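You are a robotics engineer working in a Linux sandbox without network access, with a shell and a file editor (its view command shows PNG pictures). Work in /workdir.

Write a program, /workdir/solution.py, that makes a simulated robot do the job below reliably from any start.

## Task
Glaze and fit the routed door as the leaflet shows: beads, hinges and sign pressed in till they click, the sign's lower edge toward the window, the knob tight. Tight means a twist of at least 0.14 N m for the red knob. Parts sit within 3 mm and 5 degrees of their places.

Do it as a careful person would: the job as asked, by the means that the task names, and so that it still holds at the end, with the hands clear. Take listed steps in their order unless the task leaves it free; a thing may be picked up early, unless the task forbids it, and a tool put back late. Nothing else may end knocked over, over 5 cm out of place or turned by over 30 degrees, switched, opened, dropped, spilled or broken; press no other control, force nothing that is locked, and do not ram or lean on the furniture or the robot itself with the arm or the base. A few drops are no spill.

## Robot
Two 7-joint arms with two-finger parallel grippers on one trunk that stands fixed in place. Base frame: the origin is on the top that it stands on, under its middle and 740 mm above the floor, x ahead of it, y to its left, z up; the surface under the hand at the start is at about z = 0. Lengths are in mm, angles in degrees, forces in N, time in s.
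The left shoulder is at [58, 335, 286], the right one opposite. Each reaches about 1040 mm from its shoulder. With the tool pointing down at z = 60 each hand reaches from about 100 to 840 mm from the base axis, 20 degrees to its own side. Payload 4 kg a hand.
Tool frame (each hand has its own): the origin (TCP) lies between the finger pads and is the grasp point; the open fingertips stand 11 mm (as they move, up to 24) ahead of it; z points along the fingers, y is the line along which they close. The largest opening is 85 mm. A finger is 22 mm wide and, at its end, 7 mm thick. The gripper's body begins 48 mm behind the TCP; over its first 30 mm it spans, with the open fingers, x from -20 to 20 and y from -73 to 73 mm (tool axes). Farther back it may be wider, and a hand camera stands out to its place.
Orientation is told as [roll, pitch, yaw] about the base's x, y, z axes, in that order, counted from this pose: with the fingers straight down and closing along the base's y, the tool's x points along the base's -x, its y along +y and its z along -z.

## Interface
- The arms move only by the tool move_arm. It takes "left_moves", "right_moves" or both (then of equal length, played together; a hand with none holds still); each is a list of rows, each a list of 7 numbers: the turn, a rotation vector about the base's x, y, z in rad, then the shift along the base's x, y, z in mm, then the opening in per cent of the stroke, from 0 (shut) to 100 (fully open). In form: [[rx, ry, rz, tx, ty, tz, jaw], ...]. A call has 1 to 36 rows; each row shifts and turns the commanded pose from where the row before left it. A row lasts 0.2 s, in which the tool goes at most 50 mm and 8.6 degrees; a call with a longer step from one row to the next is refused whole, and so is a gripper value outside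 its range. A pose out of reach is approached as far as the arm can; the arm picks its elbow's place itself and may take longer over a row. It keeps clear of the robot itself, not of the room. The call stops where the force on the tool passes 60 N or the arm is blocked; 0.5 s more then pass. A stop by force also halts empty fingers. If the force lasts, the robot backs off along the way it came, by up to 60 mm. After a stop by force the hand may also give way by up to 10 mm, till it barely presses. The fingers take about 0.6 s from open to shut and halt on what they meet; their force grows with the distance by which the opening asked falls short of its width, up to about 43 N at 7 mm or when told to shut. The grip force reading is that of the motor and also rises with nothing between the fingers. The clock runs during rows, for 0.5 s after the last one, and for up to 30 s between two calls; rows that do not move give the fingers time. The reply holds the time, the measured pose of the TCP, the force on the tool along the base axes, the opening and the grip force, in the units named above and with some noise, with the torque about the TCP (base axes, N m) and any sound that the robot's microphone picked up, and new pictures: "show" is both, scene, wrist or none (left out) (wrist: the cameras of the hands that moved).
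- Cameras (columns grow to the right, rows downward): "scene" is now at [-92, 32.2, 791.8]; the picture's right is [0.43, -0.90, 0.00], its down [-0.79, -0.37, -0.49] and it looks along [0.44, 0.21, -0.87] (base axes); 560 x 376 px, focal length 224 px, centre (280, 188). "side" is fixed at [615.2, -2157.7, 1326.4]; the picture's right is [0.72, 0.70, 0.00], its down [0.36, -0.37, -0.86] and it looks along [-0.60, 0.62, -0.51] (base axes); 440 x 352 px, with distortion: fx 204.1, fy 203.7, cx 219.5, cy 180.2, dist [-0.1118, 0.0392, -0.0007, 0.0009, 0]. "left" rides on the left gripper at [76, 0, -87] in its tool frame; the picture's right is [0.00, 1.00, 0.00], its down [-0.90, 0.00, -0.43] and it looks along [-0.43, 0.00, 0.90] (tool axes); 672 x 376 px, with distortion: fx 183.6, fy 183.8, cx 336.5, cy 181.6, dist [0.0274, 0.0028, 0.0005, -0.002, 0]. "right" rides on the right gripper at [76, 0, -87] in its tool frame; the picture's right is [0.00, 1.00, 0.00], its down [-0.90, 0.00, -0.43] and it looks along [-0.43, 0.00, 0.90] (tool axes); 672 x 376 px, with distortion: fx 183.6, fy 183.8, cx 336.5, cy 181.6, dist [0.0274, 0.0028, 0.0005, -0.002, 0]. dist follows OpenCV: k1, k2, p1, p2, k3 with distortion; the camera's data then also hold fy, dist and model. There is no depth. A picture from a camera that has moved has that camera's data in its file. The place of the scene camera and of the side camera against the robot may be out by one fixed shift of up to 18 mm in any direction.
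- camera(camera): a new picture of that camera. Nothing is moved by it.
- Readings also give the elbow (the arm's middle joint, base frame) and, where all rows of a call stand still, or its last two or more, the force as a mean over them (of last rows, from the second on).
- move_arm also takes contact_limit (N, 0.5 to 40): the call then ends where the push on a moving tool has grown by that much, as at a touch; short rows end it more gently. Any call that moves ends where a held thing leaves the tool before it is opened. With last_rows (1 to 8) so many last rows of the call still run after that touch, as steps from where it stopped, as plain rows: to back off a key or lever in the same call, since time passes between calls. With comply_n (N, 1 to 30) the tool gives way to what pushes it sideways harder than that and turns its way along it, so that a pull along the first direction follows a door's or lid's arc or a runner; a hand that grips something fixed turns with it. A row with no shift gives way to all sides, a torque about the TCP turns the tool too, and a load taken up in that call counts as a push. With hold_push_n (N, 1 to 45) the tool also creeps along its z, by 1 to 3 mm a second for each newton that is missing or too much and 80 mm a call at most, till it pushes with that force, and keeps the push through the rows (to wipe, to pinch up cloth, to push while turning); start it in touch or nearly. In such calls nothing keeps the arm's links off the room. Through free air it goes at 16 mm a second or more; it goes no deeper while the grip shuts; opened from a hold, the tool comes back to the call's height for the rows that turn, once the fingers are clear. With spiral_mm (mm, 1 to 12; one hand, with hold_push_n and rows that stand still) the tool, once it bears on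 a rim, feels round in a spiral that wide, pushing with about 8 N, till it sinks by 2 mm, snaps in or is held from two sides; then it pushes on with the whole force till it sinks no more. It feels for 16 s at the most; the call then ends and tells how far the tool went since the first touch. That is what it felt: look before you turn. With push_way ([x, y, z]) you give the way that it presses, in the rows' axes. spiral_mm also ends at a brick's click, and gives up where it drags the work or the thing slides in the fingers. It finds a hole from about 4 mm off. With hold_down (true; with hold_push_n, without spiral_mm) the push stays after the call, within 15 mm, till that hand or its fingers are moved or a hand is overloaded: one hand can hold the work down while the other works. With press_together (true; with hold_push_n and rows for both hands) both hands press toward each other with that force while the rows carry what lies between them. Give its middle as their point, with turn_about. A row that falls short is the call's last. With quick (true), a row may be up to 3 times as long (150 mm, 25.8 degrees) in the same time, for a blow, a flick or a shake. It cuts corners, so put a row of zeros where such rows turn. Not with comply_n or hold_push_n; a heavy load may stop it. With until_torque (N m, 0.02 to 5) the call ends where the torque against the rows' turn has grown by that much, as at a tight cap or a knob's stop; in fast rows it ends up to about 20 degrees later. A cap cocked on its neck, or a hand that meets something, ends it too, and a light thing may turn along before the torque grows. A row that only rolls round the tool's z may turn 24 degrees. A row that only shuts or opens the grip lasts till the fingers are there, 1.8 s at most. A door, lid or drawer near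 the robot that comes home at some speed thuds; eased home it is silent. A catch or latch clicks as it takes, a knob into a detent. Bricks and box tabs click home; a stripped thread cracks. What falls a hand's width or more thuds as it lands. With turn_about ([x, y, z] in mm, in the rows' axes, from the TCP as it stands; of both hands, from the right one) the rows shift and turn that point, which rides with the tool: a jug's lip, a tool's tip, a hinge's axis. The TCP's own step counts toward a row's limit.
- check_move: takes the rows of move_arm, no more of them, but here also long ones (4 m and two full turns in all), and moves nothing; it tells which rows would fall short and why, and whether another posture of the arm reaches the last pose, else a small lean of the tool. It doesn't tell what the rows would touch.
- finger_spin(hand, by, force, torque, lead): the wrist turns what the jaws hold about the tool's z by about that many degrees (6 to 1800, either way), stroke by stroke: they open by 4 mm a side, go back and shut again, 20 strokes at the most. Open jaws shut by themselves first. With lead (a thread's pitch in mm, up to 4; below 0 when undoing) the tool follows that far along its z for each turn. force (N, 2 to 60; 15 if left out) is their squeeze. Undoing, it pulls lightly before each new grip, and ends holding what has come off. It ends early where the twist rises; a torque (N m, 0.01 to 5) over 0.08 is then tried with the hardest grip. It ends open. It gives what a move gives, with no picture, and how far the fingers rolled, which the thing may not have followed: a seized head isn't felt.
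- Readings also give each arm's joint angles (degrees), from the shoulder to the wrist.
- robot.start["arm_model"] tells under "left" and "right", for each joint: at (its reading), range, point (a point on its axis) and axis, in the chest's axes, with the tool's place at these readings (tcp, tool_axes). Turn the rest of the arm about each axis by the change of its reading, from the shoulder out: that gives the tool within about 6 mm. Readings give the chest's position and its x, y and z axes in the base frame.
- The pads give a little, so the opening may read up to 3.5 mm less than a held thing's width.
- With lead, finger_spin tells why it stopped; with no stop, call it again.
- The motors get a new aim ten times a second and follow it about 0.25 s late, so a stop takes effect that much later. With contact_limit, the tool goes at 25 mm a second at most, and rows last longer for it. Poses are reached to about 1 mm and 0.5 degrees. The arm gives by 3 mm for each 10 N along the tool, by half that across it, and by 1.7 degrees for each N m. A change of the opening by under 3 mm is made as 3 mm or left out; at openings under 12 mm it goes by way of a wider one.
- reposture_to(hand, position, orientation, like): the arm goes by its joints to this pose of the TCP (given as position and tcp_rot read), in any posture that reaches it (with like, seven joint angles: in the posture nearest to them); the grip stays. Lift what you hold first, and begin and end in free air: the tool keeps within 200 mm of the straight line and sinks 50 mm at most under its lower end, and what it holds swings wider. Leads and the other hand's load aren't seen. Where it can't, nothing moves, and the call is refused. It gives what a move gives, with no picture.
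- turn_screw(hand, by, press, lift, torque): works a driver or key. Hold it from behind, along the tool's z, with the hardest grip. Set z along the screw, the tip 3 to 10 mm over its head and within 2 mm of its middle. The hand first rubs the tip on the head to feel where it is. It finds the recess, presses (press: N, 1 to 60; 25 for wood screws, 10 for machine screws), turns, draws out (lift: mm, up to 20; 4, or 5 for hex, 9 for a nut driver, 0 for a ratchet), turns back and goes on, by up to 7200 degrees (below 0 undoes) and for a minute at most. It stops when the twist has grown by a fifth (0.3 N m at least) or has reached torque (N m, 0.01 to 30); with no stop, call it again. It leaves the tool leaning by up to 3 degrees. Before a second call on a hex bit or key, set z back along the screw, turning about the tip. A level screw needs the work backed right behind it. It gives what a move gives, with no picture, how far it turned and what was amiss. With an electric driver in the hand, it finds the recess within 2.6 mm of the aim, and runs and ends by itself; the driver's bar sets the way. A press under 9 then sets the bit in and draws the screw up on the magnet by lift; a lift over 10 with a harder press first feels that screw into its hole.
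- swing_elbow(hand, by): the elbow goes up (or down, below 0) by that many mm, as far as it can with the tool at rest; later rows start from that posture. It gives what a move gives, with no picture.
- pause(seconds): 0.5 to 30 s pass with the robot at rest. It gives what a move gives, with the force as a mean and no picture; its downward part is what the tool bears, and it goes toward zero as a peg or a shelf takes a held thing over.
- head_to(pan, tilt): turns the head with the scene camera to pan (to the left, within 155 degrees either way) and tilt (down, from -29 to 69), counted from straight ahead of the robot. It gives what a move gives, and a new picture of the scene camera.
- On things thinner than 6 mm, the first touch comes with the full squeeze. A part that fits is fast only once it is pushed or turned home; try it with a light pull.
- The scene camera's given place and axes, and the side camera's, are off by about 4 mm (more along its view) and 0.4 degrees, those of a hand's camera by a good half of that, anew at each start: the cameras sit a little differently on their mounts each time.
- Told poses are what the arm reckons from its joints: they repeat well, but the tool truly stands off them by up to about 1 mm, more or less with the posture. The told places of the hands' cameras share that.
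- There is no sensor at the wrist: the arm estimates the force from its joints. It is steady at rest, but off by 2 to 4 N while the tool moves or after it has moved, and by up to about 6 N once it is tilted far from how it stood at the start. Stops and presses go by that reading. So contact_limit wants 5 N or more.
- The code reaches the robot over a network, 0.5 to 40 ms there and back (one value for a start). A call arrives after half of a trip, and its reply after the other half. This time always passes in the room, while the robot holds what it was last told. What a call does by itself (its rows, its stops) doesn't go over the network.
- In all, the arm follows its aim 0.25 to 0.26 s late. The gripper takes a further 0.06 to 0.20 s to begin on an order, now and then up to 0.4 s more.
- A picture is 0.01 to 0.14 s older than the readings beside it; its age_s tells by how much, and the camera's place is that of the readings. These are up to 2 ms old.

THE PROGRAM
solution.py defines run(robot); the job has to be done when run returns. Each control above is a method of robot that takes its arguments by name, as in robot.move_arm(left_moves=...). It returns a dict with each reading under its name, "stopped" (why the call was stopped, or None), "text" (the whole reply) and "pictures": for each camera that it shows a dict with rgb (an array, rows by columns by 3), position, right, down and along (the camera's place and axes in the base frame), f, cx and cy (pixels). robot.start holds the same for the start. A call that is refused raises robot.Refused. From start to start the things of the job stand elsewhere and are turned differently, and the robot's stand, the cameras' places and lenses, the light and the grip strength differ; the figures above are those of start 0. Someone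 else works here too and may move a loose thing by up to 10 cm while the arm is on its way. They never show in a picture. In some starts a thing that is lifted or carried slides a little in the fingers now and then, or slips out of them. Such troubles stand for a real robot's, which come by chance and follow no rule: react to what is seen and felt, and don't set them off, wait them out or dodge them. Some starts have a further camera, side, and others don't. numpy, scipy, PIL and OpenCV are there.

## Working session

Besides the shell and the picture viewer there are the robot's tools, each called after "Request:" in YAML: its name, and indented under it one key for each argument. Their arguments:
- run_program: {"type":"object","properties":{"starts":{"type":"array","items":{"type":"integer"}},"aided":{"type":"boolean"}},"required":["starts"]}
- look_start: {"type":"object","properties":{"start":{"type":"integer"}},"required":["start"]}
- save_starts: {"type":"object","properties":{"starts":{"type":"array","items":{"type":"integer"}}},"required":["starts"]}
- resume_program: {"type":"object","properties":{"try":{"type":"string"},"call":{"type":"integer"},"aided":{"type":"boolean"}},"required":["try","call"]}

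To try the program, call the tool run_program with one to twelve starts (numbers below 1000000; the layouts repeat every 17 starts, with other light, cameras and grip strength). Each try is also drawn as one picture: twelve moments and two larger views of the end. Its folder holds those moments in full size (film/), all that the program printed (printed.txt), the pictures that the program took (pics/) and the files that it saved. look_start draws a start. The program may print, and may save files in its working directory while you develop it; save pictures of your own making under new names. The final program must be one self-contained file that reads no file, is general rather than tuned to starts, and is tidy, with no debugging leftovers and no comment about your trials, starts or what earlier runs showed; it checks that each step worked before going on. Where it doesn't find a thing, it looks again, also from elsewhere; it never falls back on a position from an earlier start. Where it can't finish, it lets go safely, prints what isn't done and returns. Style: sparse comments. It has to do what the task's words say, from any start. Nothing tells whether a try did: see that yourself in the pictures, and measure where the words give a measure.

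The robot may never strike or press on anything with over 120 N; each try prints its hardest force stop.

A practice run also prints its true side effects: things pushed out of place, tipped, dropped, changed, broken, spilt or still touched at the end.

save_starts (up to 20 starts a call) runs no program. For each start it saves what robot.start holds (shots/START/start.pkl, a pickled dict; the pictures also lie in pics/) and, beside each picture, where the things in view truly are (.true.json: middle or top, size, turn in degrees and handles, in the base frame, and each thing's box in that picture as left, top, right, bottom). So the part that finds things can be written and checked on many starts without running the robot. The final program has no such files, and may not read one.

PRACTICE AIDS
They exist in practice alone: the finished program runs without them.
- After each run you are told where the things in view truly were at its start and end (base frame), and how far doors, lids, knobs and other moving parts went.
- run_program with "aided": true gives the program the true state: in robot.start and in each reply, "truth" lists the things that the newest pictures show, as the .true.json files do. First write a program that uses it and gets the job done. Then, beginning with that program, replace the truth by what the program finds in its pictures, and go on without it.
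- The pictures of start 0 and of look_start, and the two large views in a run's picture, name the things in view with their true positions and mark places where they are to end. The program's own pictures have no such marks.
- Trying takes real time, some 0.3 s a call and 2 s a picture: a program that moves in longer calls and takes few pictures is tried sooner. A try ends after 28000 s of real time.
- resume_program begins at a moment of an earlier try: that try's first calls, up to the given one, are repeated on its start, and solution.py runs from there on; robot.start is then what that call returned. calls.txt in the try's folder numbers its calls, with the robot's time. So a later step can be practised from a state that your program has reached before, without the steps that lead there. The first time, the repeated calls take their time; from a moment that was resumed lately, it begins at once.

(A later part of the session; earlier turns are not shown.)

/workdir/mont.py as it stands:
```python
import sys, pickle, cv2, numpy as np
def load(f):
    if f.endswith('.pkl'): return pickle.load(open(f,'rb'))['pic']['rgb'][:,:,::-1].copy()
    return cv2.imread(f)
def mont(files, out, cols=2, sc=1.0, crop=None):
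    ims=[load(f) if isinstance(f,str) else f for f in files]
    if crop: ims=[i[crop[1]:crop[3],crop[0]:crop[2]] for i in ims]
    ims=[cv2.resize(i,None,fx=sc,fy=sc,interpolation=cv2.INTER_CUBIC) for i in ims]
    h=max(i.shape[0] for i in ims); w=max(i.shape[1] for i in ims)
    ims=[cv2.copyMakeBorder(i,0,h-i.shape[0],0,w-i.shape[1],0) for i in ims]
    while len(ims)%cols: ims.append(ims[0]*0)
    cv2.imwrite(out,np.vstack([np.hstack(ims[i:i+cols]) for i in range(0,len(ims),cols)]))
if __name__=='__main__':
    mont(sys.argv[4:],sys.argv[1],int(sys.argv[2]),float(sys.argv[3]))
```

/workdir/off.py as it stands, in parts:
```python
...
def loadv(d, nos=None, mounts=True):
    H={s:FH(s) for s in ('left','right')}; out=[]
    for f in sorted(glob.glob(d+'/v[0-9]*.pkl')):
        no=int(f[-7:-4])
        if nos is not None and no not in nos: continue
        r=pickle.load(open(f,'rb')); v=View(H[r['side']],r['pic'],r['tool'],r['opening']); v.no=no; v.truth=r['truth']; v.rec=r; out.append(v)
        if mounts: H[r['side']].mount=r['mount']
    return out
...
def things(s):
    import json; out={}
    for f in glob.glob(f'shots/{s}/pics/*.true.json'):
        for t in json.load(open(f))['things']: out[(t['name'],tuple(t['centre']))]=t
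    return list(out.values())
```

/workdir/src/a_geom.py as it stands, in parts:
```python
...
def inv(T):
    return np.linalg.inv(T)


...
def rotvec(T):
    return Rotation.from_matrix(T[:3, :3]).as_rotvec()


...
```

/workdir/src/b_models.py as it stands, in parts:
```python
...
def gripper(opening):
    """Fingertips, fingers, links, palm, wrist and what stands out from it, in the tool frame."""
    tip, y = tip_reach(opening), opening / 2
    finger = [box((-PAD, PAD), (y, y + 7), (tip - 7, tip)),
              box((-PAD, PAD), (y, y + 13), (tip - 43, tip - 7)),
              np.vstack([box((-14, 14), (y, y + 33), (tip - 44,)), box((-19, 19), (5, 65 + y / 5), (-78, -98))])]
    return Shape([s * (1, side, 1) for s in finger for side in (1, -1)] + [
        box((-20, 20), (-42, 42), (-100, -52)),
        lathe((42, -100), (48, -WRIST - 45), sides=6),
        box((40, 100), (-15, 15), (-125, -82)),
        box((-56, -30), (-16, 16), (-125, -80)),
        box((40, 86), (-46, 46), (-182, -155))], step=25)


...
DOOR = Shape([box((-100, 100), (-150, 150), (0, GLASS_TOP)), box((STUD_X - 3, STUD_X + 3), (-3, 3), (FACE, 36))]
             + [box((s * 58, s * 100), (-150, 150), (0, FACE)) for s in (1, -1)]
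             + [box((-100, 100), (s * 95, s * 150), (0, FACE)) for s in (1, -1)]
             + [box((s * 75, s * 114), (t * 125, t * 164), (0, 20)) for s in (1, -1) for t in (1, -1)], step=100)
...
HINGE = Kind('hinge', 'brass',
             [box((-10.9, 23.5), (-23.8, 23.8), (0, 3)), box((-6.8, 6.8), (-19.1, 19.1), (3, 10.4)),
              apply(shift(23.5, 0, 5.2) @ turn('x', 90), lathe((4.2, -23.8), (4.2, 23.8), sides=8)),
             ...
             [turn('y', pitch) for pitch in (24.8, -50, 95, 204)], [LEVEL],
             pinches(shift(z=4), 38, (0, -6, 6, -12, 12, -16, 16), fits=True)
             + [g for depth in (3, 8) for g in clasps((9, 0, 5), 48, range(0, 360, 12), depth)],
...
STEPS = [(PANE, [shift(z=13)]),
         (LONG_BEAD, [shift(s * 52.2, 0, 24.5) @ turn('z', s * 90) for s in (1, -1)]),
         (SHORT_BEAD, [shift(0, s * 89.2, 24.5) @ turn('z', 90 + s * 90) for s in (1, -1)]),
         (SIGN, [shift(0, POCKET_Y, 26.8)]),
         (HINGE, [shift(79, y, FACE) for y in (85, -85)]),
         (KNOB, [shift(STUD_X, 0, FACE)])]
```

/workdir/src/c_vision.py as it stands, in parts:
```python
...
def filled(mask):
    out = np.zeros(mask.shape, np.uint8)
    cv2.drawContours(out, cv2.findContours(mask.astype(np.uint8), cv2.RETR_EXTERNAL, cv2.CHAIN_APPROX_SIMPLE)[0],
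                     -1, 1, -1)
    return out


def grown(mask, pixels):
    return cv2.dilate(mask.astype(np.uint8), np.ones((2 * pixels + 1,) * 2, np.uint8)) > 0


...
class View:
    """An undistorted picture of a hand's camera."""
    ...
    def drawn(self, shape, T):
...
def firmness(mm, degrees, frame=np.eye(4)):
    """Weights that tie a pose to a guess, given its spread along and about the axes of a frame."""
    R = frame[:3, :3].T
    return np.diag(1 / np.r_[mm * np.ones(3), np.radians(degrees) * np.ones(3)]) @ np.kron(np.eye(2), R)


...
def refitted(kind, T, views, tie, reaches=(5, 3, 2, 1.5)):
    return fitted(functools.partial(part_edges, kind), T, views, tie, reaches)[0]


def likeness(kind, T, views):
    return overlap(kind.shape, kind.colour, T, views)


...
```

```bash
cd /workdir; python3 - <<'E'
p='off.py'; s=open(p).read()
s=s.replace("r=pickle.load(open(f,'rb')); v=View(","r=pickle.load(open(f,'rb')); H[r['side']].gains=r.get('gains',H[r['side']].gains); v=View(")
s+='''
KINDS={k.name:k for k,_ in STEPS}
def offset_deg(T): return np.r_[T[:3,3],np.degrees(rotvec(T))]
def marked(v):
    if v.rec.get('door') is not None:
        off=~grown(v.drawn(DOOR,v.rec['door']),2); v.masks['brass']=filled(v.masks['brass']|(v.masks['gleam']&off))
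    return v
'''
open(p,'w').write(s)
E
sed -i 's/box((-6.8, 6.8), (-19.1, 19.1), (3, 10.4))/box((-6.8, 6.8), (-19.8, 19.8), (3, 10.4))/; s/pinches(shift(z=4), 38,/pinches(shift(z=4), 40,/; s/shift(79, y, FACE) for y in (85, -85)/shift(77.7, y, FACE) for y in (85, -85)/; s/box((-20, 20), (-42, 42), (-100, -52))/box((-20, 20), (-42, 42), (-100, -57))/' src/b_models.py
cat > t10.py <<'E'
exec(open('off.py').read())
print({t['name']:t['size'] for t in things(0)})
for d,nos in (('014_start0',[15,16,17,23,24,29,30,31]),('016_start0',range(15,22)),('016_start5',[15,20,21,27,28,31,32,38,39,42,43,49,50,53,54,55,61,62,65,66,72,73,79,80,81,82,101,102,103,104,125,126])):
  for v in loadv('runs/'+d,nos):
    marked(v)
    if not v.rec['load']: continue
    k=KINDS[v.rec['load'][0]]; H=v.rec['load'][1]; out=[]
    for tie in (firmness((.01,.01,3),.01,inv(H)),firmness((.1,.01,3),(.01,.05,.01),inv(H)),firmness((3,.01,3),.01,inv(H))):
        T=refitted(k,v.tool@H,[v],tie,(8,5,3,2,1.5)); out+=[offset_deg(inv(v.tool)@T@inv(H))[[0,2,4]].round(1),round(likeness(k,T,[v]),2)]
    print(d,v.no,k.name,round(likeness(k,v.tool@H,[v]),2),*out)
E
python3 t10.py
```

```text
{'window pane': [188.0, 114.0, 15.0], 'long glazing bead': [189.0, 11.0, 17.0], 'short glazing bead': [11.0, 92.0, 17.0], 'first aid sign': [26.0, 100.0, 12.0], 'knock-in hinge': [48.0, 39.0, 34.0], 'red knob': [32.0, 32.0, 31.0], 'hinge block': [64.0, 130.0, 16.0], 'routed door frame': [300.0, 200.0, 30.0], 'pane rest': [134.0, 80.0, 14.0], 'leaflet': [420.0, 193.0, 265.0], 'end board': [12.0, 163.0, 66.0]}
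014_start0 15 pane 0.95 [-0.   0.1  0. ] 0.95 [-0.1  0.2 -0. ] 0.95 [-0.3  0.5 -0. ] 0.95
014_start0 16 pane 0.96 [ 0.   0.3 -0. ] 0.96 [-0.   0.3 -0. ] 0.96 [-0.1  0.3 -0. ] 0.96
014_start0 17 pane 0.96 [-0.  -0.1 -0. ] 0.96 [-0. -0. -0.] 0.96 [-0.2  0.3 -0. ] 0.96
014_start0 23 long bead 0.94 [ 0.  -0.5 -0. ] 0.93 [-0.  -0.5 -0. ] 0.93 [-0.  -0.6 -0. ] 0.93
014_start0 24 long bead 0.9 [ 0.  -0.3 -0. ] 0.9 [ 0.1 -0.2 -0. ] 0.9 [ 0.2  0.1 -0. ] 0.9
014_start0 29 long bead 0.88 [ 0.   0.4 -0. ] 0.89 [ 0.1  0.5 -0. ] 0.89 [ 1.   4.7 -0. ] 0.91
014_start0 30 long bead 0.9 [ 0.  -0.1 -0. ] 0.9 [ 0.1 -0.2 -0. ] 0.9 [ 1.1  4.3 -0. ] 0.92
014_start0 31 long bead 0.89 [ 0.   4.8 -0. ] 0.92 [ 0.   4.9 -0. ] 0.92 [ 0.1  5.2 -0. ] 0.92
016_start0 15 pane 0.95 [-0.  -0.1  0. ] 0.95 [-0.1  0.   0. ] 0.95 [-1.3  1.3 -0. ] 0.98
016_start0 16 pane 0.7 [-0.   3.8  0. ] 0.76 [-0.1  3.9  0. ] 0.76 [-1.1  5.1 -0. ] 0.77
016_start0 17 pane 0.69 [-0.   4.3  0. ] 0.77 [-0.1  4.4  0. ] 0.78 [-1.   5.5 -0. ] 0.79
016_start0 18 pane 0.7 [-0.   3.9  0. ] 0.77 [-0.1  4.   0. ] 0.77 [-1.2  5.2 -0. ] 0.79
016_start0 19 pane 0.69 [-0.  4.  0.] 0.77 [-0.1  4.1  0. ] 0.77 [-1.1  5.3 -0. ] 0.78
016_start0 20 pane 0.62 [-0.   7.2  0. ] 0.78 [-0.1  7.4  0. ] 0.78 [-0.5  7.9 -0. ] 0.78
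016_start0 21 pane 0.63 [-0.   7.2  0. ] 0.8 [-0.1  7.4  0. ] 0.8 [-0.4  7.8 -0. ] 0.8
016_start5 15 pane 0.91 [-0.  -0.2  0. ] 0.92 [-0.1 -0.1  0. ] 0.92 [-0.6  0.5 -0. ] 0.92
016_start5 20 pane 0.95 [-0.   0.3  0. ] 0.95 [-0.1  0.4  0. ] 0.95 [-0.8  1.1 -0. ] 0.96
016_start5 21 pane 0.94 [-0.  -0.1  0. ] 0.94 [-0.2 -0.   0. ] 0.94 [-1.1  1.1 -0. ] 0.95
016_start5 27 long bead 0.94 [-0.  -3.2 -0. ] 0.94 [-0.1 -3.1 -0. ] 0.94 [-0.9 -0.5 -0. ] 0.94
016_start5 28 long bead 0.91 [-0.  -2.2  0. ] 0.91 [-0.  -2.2  0. ] 0.91 [-3.3  8.1 -0. ] 0.92
016_start5 31 long bead 0.65 [-0.   1.6  0. ] 0.66 [-0.   3.7 -0. ] 0.66 [ -2.1 -10.8   0. ] 0.65
016_start5 32 long bead 0.87 [-0.   1.6 -0. ] 0.88 [-0.1  1.6 -0. ] 0.88 [-0.5  1.8 -0. ] 0.89
016_start5 38 long bead 0.91 [-0.  -0.7  0. ] 0.92 [-0.  -0.5  0. ] 0.92 [-0.7  1.1 -0. ] 0.92
016_start5 39 long bead 0.89 [ 0.  -0.5 -0. ] 0.89 [ 0.  -0.5 -0. ] 0.89 [ 1.5 -4.8  0. ] 0.88
016_start5 42 long bead 0.7 [-0.  -0.3  0. ] 0.69 [ 0.  -0.3  0. ] 0.69 [ 6.4 -4.6  0. ] 0.68
016_start5 43 long bead 0.89 [-0.  -0.4  0. ] 0.88 [ 0.  -0.4  0. ] 0.88 [ 0.5 -0.7  0. ] 0.88
016_start5 49 short bead 0.94 [ 0.  -0.3 -0. ] 0.94 [ 0.  -0.4 -0. ] 0.94 [ 0.1 -0.4 -0. ] 0.94
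016_start5 50 short bead 0.89 [ 0.  2. -0.] 0.92 [ 0.1  2.  -0. ] 0.92 [ 0.3  1.7 -0. ] 0.91
016_start5 53 short bead 0.77 [ 0.   0.1 -0. ] 0.78 [-0.   0.2 -0. ] 0.78 [-0.4  1.6 -0. ] 0.79
016_start5 54 short bead 0.78 [-0.   4.6  0. ] 0.79 [-0.   4.8  0. ] 0.79 [-0.1  4.  -0. ] 0.79
016_start5 55 short bead 0.78 [-0.  4.  0.] 0.8 [-0.   4.3  0. ] 0.8 [-0.9  5.3  0. ] 0.83
016_start5 61 short bead 0.91 [ 0. -0. -0.] 0.91 [ 0. -0. -0.] 0.91 [-4.4  3.1  0. ] 0.95
016_start5 62 short bead 0.92 [-0.   0.5  0. ] 0.91 [-0.   0.5  0. ] 0.92 [-1.3  1.5  0. ] 0.93
016_start5 65 short bead 0.54 [ 0.  -0.7  0. ] 0.53 [ 0.  -0.7  0. ] 0.53 [ 0.6 -1.3  0. ] 0.53
016_start5 66 short bead 0.82 [-0.  -0.7 -0. ] 0.81 [-0.  -0.7 -0. ] 0.81 [-0.3 -0.5 -0. ] 0.81
016_start5 72 sign 0.97 [-0. -0.  0.] 0.97 [-0.1  0.1  0. ] 0.97 [-0.3  0.4  0. ] 0.98
016_start5 73 sign 0.94 [-0.  -0.1  0. ] 0.95 [-0.1  0.   0. ] 0.95 [-0.9  0.8  0. ] 0.97
016_start5 79 hinge 0.97 [0.  0.8 0. ] 0.97 [0.  0.8 0. ] 0.97 [0.3 0.4 0. ] 0.97
016_start5 80 hinge 0.95 [ 0.   0.5 -0. ] 0.95 [ 0.1  0.3 -0. ] 0.95 [ 0.9 -0.9 -0. ] 0.96
016_start5 81 hinge 0.92 [ 0.   3.5 -0. ] 0.91 [ 0.1  3.  -0. ] 0.92 [ 0.8 -0.2  0. ] 0.93
016_start5 82 hinge 0.95 [ 0.   0.3 -0. ] 0.95 [ 0.1  0.2 -0. ] 0.95 [ 1.2 -1.3 -0. ] 0.96
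016_start5 101 hinge 0.93 [-0.   1.7  0. ] 0.95 [-0.1  1.7  0. ] 0.95 [-2.9  4.6 -0. ] 0.97
016_start5 102 hinge 0.97 [-0.  -1.2  0. ] 0.94 [-0.  -1.2  0. ] 0.94 [-1.  -0.1 -0. ] 0.94
016_start5 103 hinge 0.94 [-0.  -1.5  0. ] 0.94 [-0.  -1.5  0. ] 0.94 [-1.3  0.3  0. ] 0.93
016_start5 104 hinge 0.97 [-0. -1.  0.] 0.95 [-0.  -0.9  0. ] 0.95 [-1.5  0.4  0. ] 0.95
016_start5 125 knob 0.79 [ 0.   0.9 -0. ] 0.82 [ 0.   0.9 -0. ] 0.82 [ 1. -1. -0.] 0.81
016_start5 126 knob 0.78 [ 0.   0.7 -0. ] 0.79 [ 0.   0.7 -0. ] 0.79 [-0.7  2.2 -0. ] 0.8
```

```bash
cd /workdir; ls; wc -l src/*.py dev.py
```

```text
__pycache__
ba_door.py
ba_hinge.py
body.py
dev.py
door_ba.npy
exp.py
geo0.py
lib0.py
mk.sh
mont.py
off.py
old
pics
runs
sfit.py
shots
solution.py
src
start0
sv.py
t1.py
t10.py
t2.py
t3.py
t4.py
t5.py
t6.py
t7.py
t8.py
t9.py
v
  153 src/a_geom.py
  160 src/b_models.py
  339 src/c_vision.py
  173 src/d_motion.py
  111 src/e_room.py
  465 src/f_job.py
   40 dev.py
 1441 total
```

```bash
cd /workdir; cat src/a_geom.py src/b_models.py
```

```text
"""Glaze and fit the cabinet door: pane, long beads, short beads, sign, hinges, knob."""
import collections
import functools
import heapq
import itertools

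import cv2
import numpy as np
from scipy.spatial import ConvexHull
from scipy.spatial.transform import Rotation


# ---------------------------------------------------------------- poses and solids (mm, degrees)

def shift(x=0.0, y=0.0, z=0.0):
    T = np.eye(4)
    T[:3, 3] = x, y, z
    return T


def spin(rotvec):
    T = np.eye(4)
    T[:3, :3] = cv2.Rodrigues(np.asarray(rotvec, float))[0]
    return T


def turn(axis, degrees):
    return spin(np.radians(degrees) * np.eye(3)['xyz'.index(axis)])


def inv(T):
    return np.linalg.inv(T)


def apply(T, points):
    return np.asarray(points, float) @ T[:3, :3].T + T[:3, 3]


def placed(T, position):
    T = T.copy()
    T[:3, 3] = position
    return T


def rotvec(T):
    return Rotation.from_matrix(T[:3, :3]).as_rotvec()


def apart(A, B):
    """Distance and angle between two poses."""
    return np.linalg.norm(A[:3, 3] - B[:3, 3]), np.degrees(np.linalg.norm(rotvec(inv(A) @ B)))


def heading(v):
    return np.degrees(np.arctan2(v[1], v[0]))


def unit(v):
    return v / np.maximum(np.linalg.norm(v, axis=-1, keepdims=True), 1e-9)


def angle(a, b):
    return np.degrees(np.arccos(np.clip(np.dot(a, b), -1, 1)))


def leaning(up):
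    """The smallest turn that takes z to this direction."""
    up = unit(np.asarray(up, float))
    axis = np.cross((0, 0, 1), up) if up[2] > -0.9999 else np.array([1.0, 0, 0])
    return spin(unit(axis) * np.arccos(np.clip(up[2], -1, 1)))


def ranked(options, extra):
    """Options, each led by its cost, cheapest first; the extra cost is worked out only where it may matter."""
    heap = [(option[0], i, False) for i, option in enumerate(options)]
    heapq.heapify(heap)
    while heap and heap[0][0] < np.inf:
        cost, i, whole = heapq.heappop(heap)
        if whole:
            yield cost, *options[i][1:]
        else:
            heapq.heappush(heap, (cost + extra(*options[i][1:]), i, True))


def least(options):
    return next(options, (np.inf,))[0]


def box(xs, ys, zs):
    return np.array(list(itertools.product(xs, ys, zs)), float)


def lathe(*rings, sides=12):
    a = np.arange(sides) * 2 * np.pi / sides
    return np.vstack([np.c_[r * np.cos(a), r * np.sin(a), np.full(sides, z)] for r, z in rings])


class Shape:
    """A union of convex solids, with sample points along its edges."""

    def __init__(self, solids, step=3.0):
        self.solids, self.planes, samples = solids, [], []
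        for corners in solids:
            hull = ConvexHull(corners)
            self.planes.append(np.unique(hull.equations.round(5), axis=0))
            for i, (tri, others) in enumerate(zip(hull.simplices, hull.neighbors)):
                for k, j in enumerate(others):
                    n1, n2 = hull.equations[i, :3], hull.equations[j, :3]
                    if j > i and n1 @ n2 < 0.9999:
                        a, b = corners[np.delete(tri, k)]
                        n = max(1, round(np.linalg.norm(b - a) / step))
                        samples += [(a + (b - a) * (m + 0.5) / n, unit(b - a), n1, n2) for m in range(n)]
        self.points, self.dirs, self.normals1, self.normals2 = np.array(samples).transpose(1, 0, 2)
        self.corners = np.vstack(solids)
        self.cloud = np.vstack([self.corners, self.points])

    def distance(self, points):
        return np.min([(points @ p[:, :3].T + p[:, 3]).max(-1) for p in self.planes], axis=0)

    def hit(self, eye, points):
        """Where each ray from the eye first meets the shape, as a fraction of the way to its point."""
        first = np.full(len(points), np.inf)
        for p in self.planes:
            slope = (points - eye) @ p[:, :3].T
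            t = -(p[:, :3] @ eye + p[:, 3]) / np.where(np.abs(slope) < 1e-9, 1e-9, slope)
            enter, leave = np.where(slope < 0, t, 0).max(1), np.where(slope >= 0, t, np.inf).min(1)
            first = np.where(enter < leave, np.minimum(first, enter), first)
        return first

    def gap(self, other, T):
        """The distance to another shape that stands at T in this one's frame."""
        return min(self.distance(apply(T, other.cloud)).min(), other.distance(apply(inv(T), self.cloud)).min())

    def creases(self, eye):
        """Samples on sharp edges whose two faces are both in sight: points, directions, a way across."""
        ray = unit(eye - self.points)
        k = np.flatnonzero((np.minimum((ray * self.normals1).sum(1), (ray * self.normals2).sum(1)) > 0.1)
                           & ((self.normals1 * self.normals2).sum(1) < 0.3))
        k = k[self.hit(eye, self.points[k]) > 0.997]
        return self.points[k], self.dirs[k], self.normals1[k] - self.normals2[k]

    def outline(self, eye):
        """Edge samples on the silhouette: points, directions, outward normals, how squarely their face is seen."""
        ray = unit(eye - self.points)
        c1, c2 = (ray * self.normals1).sum(1), (ray * self.normals2).sum(1)
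        k = np.flatnonzero((c1 > 0) != (c2 > 0))
        out = unit(np.cross(ray[k], self.dirs[k]))
        out *= np.sign((out * (self.normals1[k] + self.normals2[k])).sum(1))[:, None]
        free = np.isinf(self.hit(eye, self.points[k] + 0.4 * out))
        k = k[free]
        return self.points[k], self.dirs[k], out[free], np.maximum(c1, c2)[k]


# ---------------------------------------------------------------- the robot

DOWN = np.diag([-1.0, 1.0, -1.0, 1.0])
WRIST = 310.0
STROKE = 85.0
PAD = 11.0
CAMERA = (76.0, 0.0, -87.0)
MAST = [box((-100, 40), (-55, 60), (0, 100)),
        np.vstack([box((-78, -22), (-28, 28), (100,)), box((-188, -132), (-28, 28), (800,))])]


def tip_reach(opening):
    return np.interp(opening, (0, 20, 38, 59, 72, 85), (24.2, 24.2, 22.8, 19.3, 15.8, 11.0))


@functools.lru_cache(None)
def gripper(opening):
    """Fingertips, fingers, links, palm, wrist and what stands out from it, in the tool frame."""
    tip, y = tip_reach(opening), opening / 2
    finger = [box((-PAD, PAD), (y, y + 7), (tip - 7, tip)),
              box((-PAD, PAD), (y, y + 13), (tip - 43, tip - 7)),
              np.vstack([box((-14, 14), (y, y + 33), (tip - 44,)), box((-19, 19), (5, 65 + y / 5), (-78, -98))])]
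    return Shape([s * (1, side, 1) for s in finger for side in (1, -1)] + [
        box((-20, 20), (-42, 42), (-100, -57)),
        lathe((42, -100), (48, -WRIST - 45), sides=6),
        box((40, 100), (-15, 15), (-125, -82)),
        box((-56, -30), (-16, 16), (-125, -80)),
        box((40, 86), (-46, 46), (-182, -155))], step=25)


@functools.lru_cache(None)
def fingers(opening):
    return Shape(gripper(opening).solids[:7], step=8)


# ---------------------------------------------------------------- the door
# Its frame: origin on the bench under its middle, x toward the hinges, y toward the sign.

FACE = 24.0
GLASS_TOP = 16.0
REBATE = (58.0, 95.0)
POCKET = (50.8, 13.8)
POCKET_Y = 123.0
HOLES = [(79.0, y, FACE) for y in (-99.0, -71.0, 71.0, 99.0)]
STUD_X = -79.0
WORK_AREA = ((-420, 400), (-540, 640))

DOOR = Shape([box((-100, 100), (-150, 150), (0, GLASS_TOP)), box((STUD_X - 3, STUD_X + 3), (-3, 3), (FACE, 36))]
             + [box((s * 58, s * 100), (-150, 150), (0, FACE)) for s in (1, -1)]
             + [box((-100, 100), (s * 95, s * 150), (0, FACE)) for s in (1, -1)]
             + [box((s * 75, s * 114), (t * 125, t * 164), (0, 20)) for s in (1, -1) for t in (1, -1)], step=100)
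LEAFLET = Shape([np.vstack([box((0, 193), (-210, 210), (0,)), box((134,), (-210, 210), (265,))])], step=15)


# ---------------------------------------------------------------- the parts

Grip = collections.namedtuple('Grip', 'tool width cost fits offset')


def pinches(seat, width, pitches, offsets=(0,), fits=False):
    """Grips across the y of a frame, with the fingertips no deeper than its origin."""
    return [Grip(seat @ shift(offset, 0, PAD * abs(np.sin(np.radians(pitch)))) @ turn('y', pitch) @ turn('z', flip)
                 @ shift(z=tip_reach(width)) @ DOWN, width, (pitch / 10) ** 2 + fits * abs(offset) / 8, fits, offset)
            for pitch in pitches for offset in offsets for flip in (0, 180)]


def clasps(middle, width, pitches, depth, fits=False):
    """Grips across y from all round a point, with the fingertips past it."""
    return [Grip(shift(*middle) @ turn('y', pitch) @ turn('z', flip) @ shift(z=tip_reach(width) - depth) @ DOWN,
                 width, 8 - depth + fits * (pitch / 8) ** 2, fits, 0) for pitch in pitches for flip in (0, 180)]


def bar(length, width):
    """A chart pattern for a strip with nothing of its colour round it."""
    x, y = length / 2, width / 2
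    return [(-x, x, -y, y, 1), (-x, x, y + 6, y + 14, -0.2), (-x, x, -y - 14, -y - 6, -0.2),
            (x + 8, x + 24, -y, y, -0.3), (-x - 24, -x - 8, -y, y, -0.3)]


class Kind:
    """A sort of part: its look, the ways it can lie (the right way up first), and how it can be held."""

    def __init__(self, name, colour, solids, pattern, yaws, spins, rests, twins, grips, unseen=(), rim=FACE,
                 proud=1.0, snaps=True):
        self.name, self.colour, self.pattern, self.yaws, self.spins = name, colour, pattern, yaws, spins
        self.rests, self.twins, self.grips = rests, twins, grips
        self.rim, self.proud, self.snaps = rim, proud, snaps
        self.shape = Shape(solids, step=2.5)
        self.body = Shape(solids + list(unseen), step=12)
        self.middle = self.shape.cloud.mean(0)

    def foot(self, T):
        return apply(T, self.body.corners)[:, 2].min()

    def resting(self, T, level):
        return shift(z=level - self.foot(T)) @ T

    def tilt(self, T, rest):
        """How far it lies from a rest."""
        return min(angle((T @ twin)[2, :3], rest[2, :3]) for twin in self.twins)


LEVEL = np.eye(4)
LEANS = (0, -6, 6, -12, 12, -18, 18)
STEEP = LEANS + (-26, 26, -35, 35)
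HALF_TURN = range(0, 180, 6)
FULL_TURN = range(0, 360, 30)
FLIPS = [LEVEL] + [turn(axis, 180) for axis in 'zxy']


def bead(name, length, offsets, rim):
    return Kind(name, 'brown', [box((-length / 2, length / 2), (-5.5, 5.5), (-8.5, 8.5))], bar(length, 11), HALF_TURN,
                (0,), [LEVEL, turn('x', 90)], FLIPS,
                pinches(shift(z=2), 11, LEANS, (0, -16, 16) + offsets, fits=True)
                + pinches(turn('x', -90) @ shift(z=-3.5), 17, STEEP, offsets), rim=rim)


PANE = Kind('pane', 'green', [box((-33, 33), (-11, 11), (3, 15)), box((-11, 11), (-33, 33), (3, 15))],
            [(-33, 33, -11, 11, 0.5), (-11, 11, -33, 33, 0.5)]
            + [(x - 8, x + 8, y - 8, y + 8, -0.25) for x in (-27, 27) for y in (-27, 27)], range(0, 90, 10), (0,),
            [LEVEL], FLIPS[:2],
            [g for yaw in (0, 90) for g in pinches(shift(z=4.5) @ turn('z', yaw), 66, LEANS + (-24, 24), fits=True)],
            unseen=[box((-57, 57), (-94, 94), (0, 3))], proud=0.0, snaps=False)
GLASS = Shape(PANE.body.solids[2:], step=4)
LONG_BEAD = bead('long bead', 189, (-36, 36, -56, 56), FACE)
SHORT_BEAD = bead('short bead', 92, (-34, 34), 33.0)
SIGN = Kind('sign', 'green', [box((-49.8, 49.8), (-12.8, 12.8), (-5.8, 5.8))], bar(100, 20), HALF_TURN, (0,),
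            [LEVEL, turn('x', 90)], [LEVEL],
            pinches(shift(z=-0.5), 26, LEANS, (0, -16, 16, -34, 34), fits=True)
            + [g for roll in (90, -90) for g in pinches(turn('x', roll) @ shift(z=3), 12, STEEP, (0, -36, 36))]
            + pinches(turn('x', 180) @ shift(z=-3.5), 26, STEEP, (-36, 36)))
LETTERS = np.array([[c == '#' for c in row] for row in (
    '..########...##..##########...########..##########........####.....###.##########...',
    '..###........##..###....###...###..........###...........######....###.####....###..',
    '..########...##..#########.....#######.....###..........########...###.####....###..',
    '..###........##..###...###..........###....###.........##########..###.####...####..',
    '..###........##..###....###...########.....###.........###....###..###..#########...')], float)
HINGE = Kind('hinge', 'brass',
             [box((-10.9, 23.5), (-23.8, 23.8), (0, 3)), box((-6.8, 6.8), (-19.8, 19.8), (3, 10.4)),
              apply(shift(23.5, 0, 5.2) @ turn('x', 90), lathe((4.2, -23.8), (4.2, 23.8), sides=8)),
              box((23.8, 26), (-23.8, 23.8), (5.2, 23.6))],
             [(-16, 16, -16, 16, 1.3), (-44, 44, -44, 44, -0.6)], (0,), FULL_TURN,
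             [turn('y', pitch) for pitch in (24.8, -50, 95, 204)], [LEVEL],
             pinches(shift(z=4), 40, (0, -6, 6, -12, 12, -16, 16), fits=True)
             + [g for depth in (3, 8) for g in clasps((9, 0, 5), 48, range(0, 360, 12), depth)],
             unseen=[lathe((3.6, 0), (3.6, -8), (1.5, -10.5), sides=6) + (0, y, 0) for y in (-14, 14)])
KNOB = Kind('knob', 'red', [lathe((8.6, 0), (8.6, 16)), lathe((9, 15), (16.1, 17.2), (16.1, 27.2), (12.2, 30.3), (1, 31))],
            [(-10, 10, -10, 10, 1.2), (-32, 32, -32, 32, -0.6)], (0,), FULL_TURN,
            [LEVEL, turn('y', 66), turn('y', 175)], [turn('z', yaw) for yaw in range(0, 360, 30)],
            clasps((0, 0, 22.2), 32, (0, -10, 10, -20, 20), 8, fits=True)
            + clasps((0, 0, 22.2), 32, range(30, 181, 15), 6), rim=36.0, proud=6.4, snaps=False)

STEPS = [(PANE, [shift(z=13)]),
         (LONG_BEAD, [shift(s * 52.2, 0, 24.5) @ turn('z', s * 90) for s in (1, -1)]),
         (SHORT_BEAD, [shift(0, s * 89.2, 24.5) @ turn('z', 90 + s * 90) for s in (1, -1)]),
         (SIGN, [shift(0, POCKET_Y, 26.8)]),
         (HINGE, [shift(77.7, y, FACE) for y in (85, -85)]),
         (KNOB, [shift(STUD_X, 0, FACE)])]
```

```bash
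cd /workdir; cat src/d_motion.py dev.py mk.sh
```

```text
# ---------------------------------------------------------------- moving

class Trouble(Exception):
    """A step did not go as planned."""


class NoWay(Trouble):
    """A move was found impossible before it began."""


class Slipped(Trouble):
    """A held part is gone."""


def tool_pose(position, yaw, approach=(0, 0, -1)):
    return shift(*position) @ leaning(-np.asarray(approach, float)) @ turn('z', yaw) @ DOWN


def yaw_of(T):
    return heading((inv(leaning(-T[:3, 2])) @ T @ DOWN)[:2, 0])


def raised(T, height):
    return shift(z=height) @ T


def backed(T, distance):
    return T @ shift(z=-distance)


def lean(T):
    return angle(T[:3, 2], (0, 0, -1))


Load = collections.namedtuple('Load', 'kind grip pose')


class Hand:
    def __init__(self, robot, side):
        self.robot, self.side = robot, side
        start = robot.start
        point = np.array(start['arm_model'][side]['point'][:2], float)
        self.shoulder = np.r_[point[0, :2], point[1, 2]] + start['chest position']
        self.mount, self.gains = np.eye(4), None
        self.jaw = 100.0
        self.load = None
        self.clicked = self.parked = False
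        self.note(start)

    def note(self, reply):
        def reading(name):
            return np.array(reply[f'{self.side}_{name}'], float)
        self.pose = shift(*reading('position'))
        self.pose[:3, :3] = Rotation.from_euler('xyz', reading('tcp_rot'), degrees=True).as_matrix() @ DOWN[:3, :3]
        self.opening, self.force = float(reading('grip_width')), reading('contact_force')
        self.joints = reading('joint angles')
        self.stopped = reply.get('stopped') or ''
        self.clicked |= any(sound in str(reply.get('heard')) for sound in ('snap', 'click'))
        if self.load and ('left the tool' in self.stopped or self.opening < self.load.grip.width - 6):
            name, self.load = self.load.kind.name, None
            raise Slipped(f'the {name} slipped out of the {self.side} hand')
        return reply

    def call(self, rows, **options):
        return self.note(self.robot.move_arm(**{f'{self.side}_moves': rows}, **options))

    def rows(self, poses, mm=45.0, degrees=8.0):
        rows = []
        for A, B in zip([self.pose] + poses, poses):
            step = np.r_[rotvec(B @ inv(A)), B[:3, 3] - A[:3, 3]]
            n = int(max(np.linalg.norm(step[3:]) / mm, np.degrees(np.linalg.norm(step[:3])) / degrees)) + 1
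            rows += [[*map(float, step / n), self.jaw]] * n
        return rows

    def still(self, count):
        return [[0.0] * 6 + [self.jaw]] * count

    def follow(self, poses, mm=45.0, degrees=8.0):
        rows = self.rows(poses, mm, degrees) + self.still(1)
        for i in range(0, len(rows), 36):
            self.call(rows[i:i + 36])
            if self.stopped:
                raise Trouble(f'the {self.side} hand was stopped: {self.stopped}')
        off, twist = apart(self.pose, poses[-1])
        if off > 6 or twist > 3:
            raise Trouble(f'the {self.side} hand fell short by {off:.0f} mm and {twist:.0f} degrees')

    def settle(self, goal):
        for _ in range(3):
            off, twist = apart(self.pose, goal)
            if off < 0.25 and twist < 0.15:
                return
            self.follow([goal])

    def feel(self, goal, limit=6.0):
        """Go gently toward the goal, till something is touched."""
        self.call(self.rows([goal], 3.0, 1.0), contact_limit=limit)

    def press(self, force):
        """Push down; tells whether something clicked."""
        self.call(self.rows([raised(self.pose, -force)], 1.5), contact_limit=force)
        return self.clicked

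    def prepare(self, opening):
        """Set the opening for the moves to come."""
        self.jaw = float(np.clip(100 * opening / STROKE, 0, 100))

    def open_to(self, opening):
        self.prepare(opening)
        self.call(self.still(3))

    def release(self, margin=8):
        width, self.load = self.load.grip.width, None
        self.open_to(width + margin)

    def solids(self, T):
        held = [(self.load.kind.body, T @ self.load.pose)] if self.load else []
        return [(gripper(self.load.grip.width if self.load else round(self.jaw * STROKE / 100)), T)] + held

    def above(self, T, level):
        """The pose, raised till nothing of the hand or its load is under the level."""
        return raised(T, max(0, level - min(apply(S, shape.corners)[:, 2].min() for shape, S in self.solids(T))))

    def picture(self):
        reply = self.call(self.still(1), show='wrist')
        return View(self, reply['pictures'][self.side], self.pose, self.opening)

    def arm(self, T):
        """From the shoulder to the wrist."""
        return T[:3, 3] - WRIST * T[:3, 2] - self.shoulder

    def winding(self, T):
        """The wrist's turn against the arm's plane; its stops lie near 0 and 360."""
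        return (heading(self.arm(T)) - yaw_of(T)) % 360

    def strain(self, T):
        """Zero for an easy pose, inf for one out of reach."""
        arm = self.arm(T)
        length, twist = np.linalg.norm(arm), abs(self.winding(T) - 180)
        if not 252 < length < 724 or twist > 168 or np.hypot(*arm[:2]) < 130:
            return np.inf
        return (max(0, 290 - length) / 25) ** 2 + (max(0, length - 670) / 35) ** 2 + (max(0, twist - 125) / 25) ** 2

    def sweep(self, A, B, bow=(0, 0, 0)):
        """Poses from A to B, bowed aside, that keep clear of the shoulder and of the wrist's stops."""
        winding = self.wound()
        n = int(max(np.linalg.norm(B[:3, 3] - A[:3, 3]) / 42, abs(self.winding(B) - winding) / 7,
                    apart(A, B)[1] / 7)) + 1
        near = min(280, np.linalg.norm(self.arm(A)), np.linalg.norm(self.arm(B)))
        poses = []
        for t in np.arange(1, n) / n:
            approach = unit(A[:3, 2] * (1 - t) + B[:3, 2] * t)
            arm = self.arm(A) * (1 - t) + self.arm(B) * t + np.sin(np.pi * t) * np.asarray(bow)
            arm[:2] *= max(1, np.sqrt(max(near ** 2 - arm[2] ** 2, 130 ** 2)) / max(np.hypot(*arm[:2]), 1))
            yaw = heading(arm) - winding * (1 - t) - self.winding(B) * t
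            poses.append(tool_pose(self.shoulder + arm + WRIST * approach, yaw, approach))
        return poses + [B]

    def wound(self):
        """The present winding, which may lie a little past 0 or 360."""
        by_joint = 180 + self.joints[6] * (1 if self.side == 'left' else -1)
        return by_joint + (self.winding(self.pose) - by_joint + 180) % 360 - 180

    def can_follow(self, poses):
        poses = poses[:-1][::len(poses) // 34 + 1] + poses[-1:]
        try:
            reply = self.robot.check_move(**{f'{self.side}_moves': self.rows(poses, 4000, 360)})
        except self.robot.Refused:
            return False
        self.checked = reply['text']
        return 'every row is in reach' in reply['text']




import pickle as _pk, time as _tm
_count = [0]; _now = [0.0]
def _picture(self):
    reply = self.call(self.still(1), show='wrist')
    _count[0] += 1
    _pk.dump(dict(pic=reply['pictures'][self.side], side=self.side, tool=self.pose, opening=self.opening, truth=reply.get('truth'), mount=self.mount, gains=self.gains,
                  load=self.load and (self.load.kind.name, self.load.pose), door=_job[0].room and _job[0].room.door), open(f'v{_count[0]:03d}.pkl', 'wb'))
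    v = View(self, reply['pictures'][self.side], self.pose, self.opening); v.no = _count[0]
    return v
Hand.picture = _picture
np.set_printoptions(precision=2, suppress=True, linewidth=200)
_log = open('trace.txt', 'w'); _calls = [0]; _job = [None]
def trace(*a):
    print(f'[{_calls[0]} {_now[0]:.0f}s cpu{_tm.process_time():.0f}]', *[f'{x:.2f}' if isinstance(x, float) else x for x in a], file=_log, flush=True)
def offset_deg(T):
    return np.r_[T[:3, 3], np.degrees(rotvec(T))]
_note = Hand.note
def _note2(self, reply):
    _now[0] = reply.get('time_s', 0); _calls[0] += 1
    for l in reply['text'].splitlines():
        if not l.startswith(('left_', 'right_', 'left joints', 'right joints', 'chest', 'head', 'time_s', 'stopped in row', 'stops so', 'fingers rolled', 'strokes')): trace('   >>', l[:200])
    return _note(self, reply)
Hand.note = _note2
_cf = Hand.can_follow
def _cf2(self, poses):
    self.checked = 'refused'; ok = _cf(self, poses); _calls[0] += 1
    if not ok: trace('   check', self.side, poses[-1][:3, 3], 'lean', lean(poses[-1]), self.checked[:300].replace('\n', ' | '))
    return ok
Hand.can_follow = _cf2
_init = Job.__init__
def _init2(self, robot):
    _job[0] = self; _init(self, robot); _calls[0] = 0
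Job.__init__ = _init2
_cal = Job.calibrate
def _cal2(self, hand):
    _cal(self, hand); r = self.room
    trace('calibrated', hand.side, offset_deg(hand.mount), 'door', offset_deg(r.door), 'leaflets', [offset_deg(inv(r.door) @ T)[[0, 1, 5]] for T in r.leaflets], 'walls', [round(d - n @ r.door[:3, 3]) for n, d in r.walls])
Job.calibrate = _cal2
#!/bin/bash
# mk.sh [extra files]: build solution.py
cat src/*.py "$@" > solution.py && python3 -m py_compile solution.py
```

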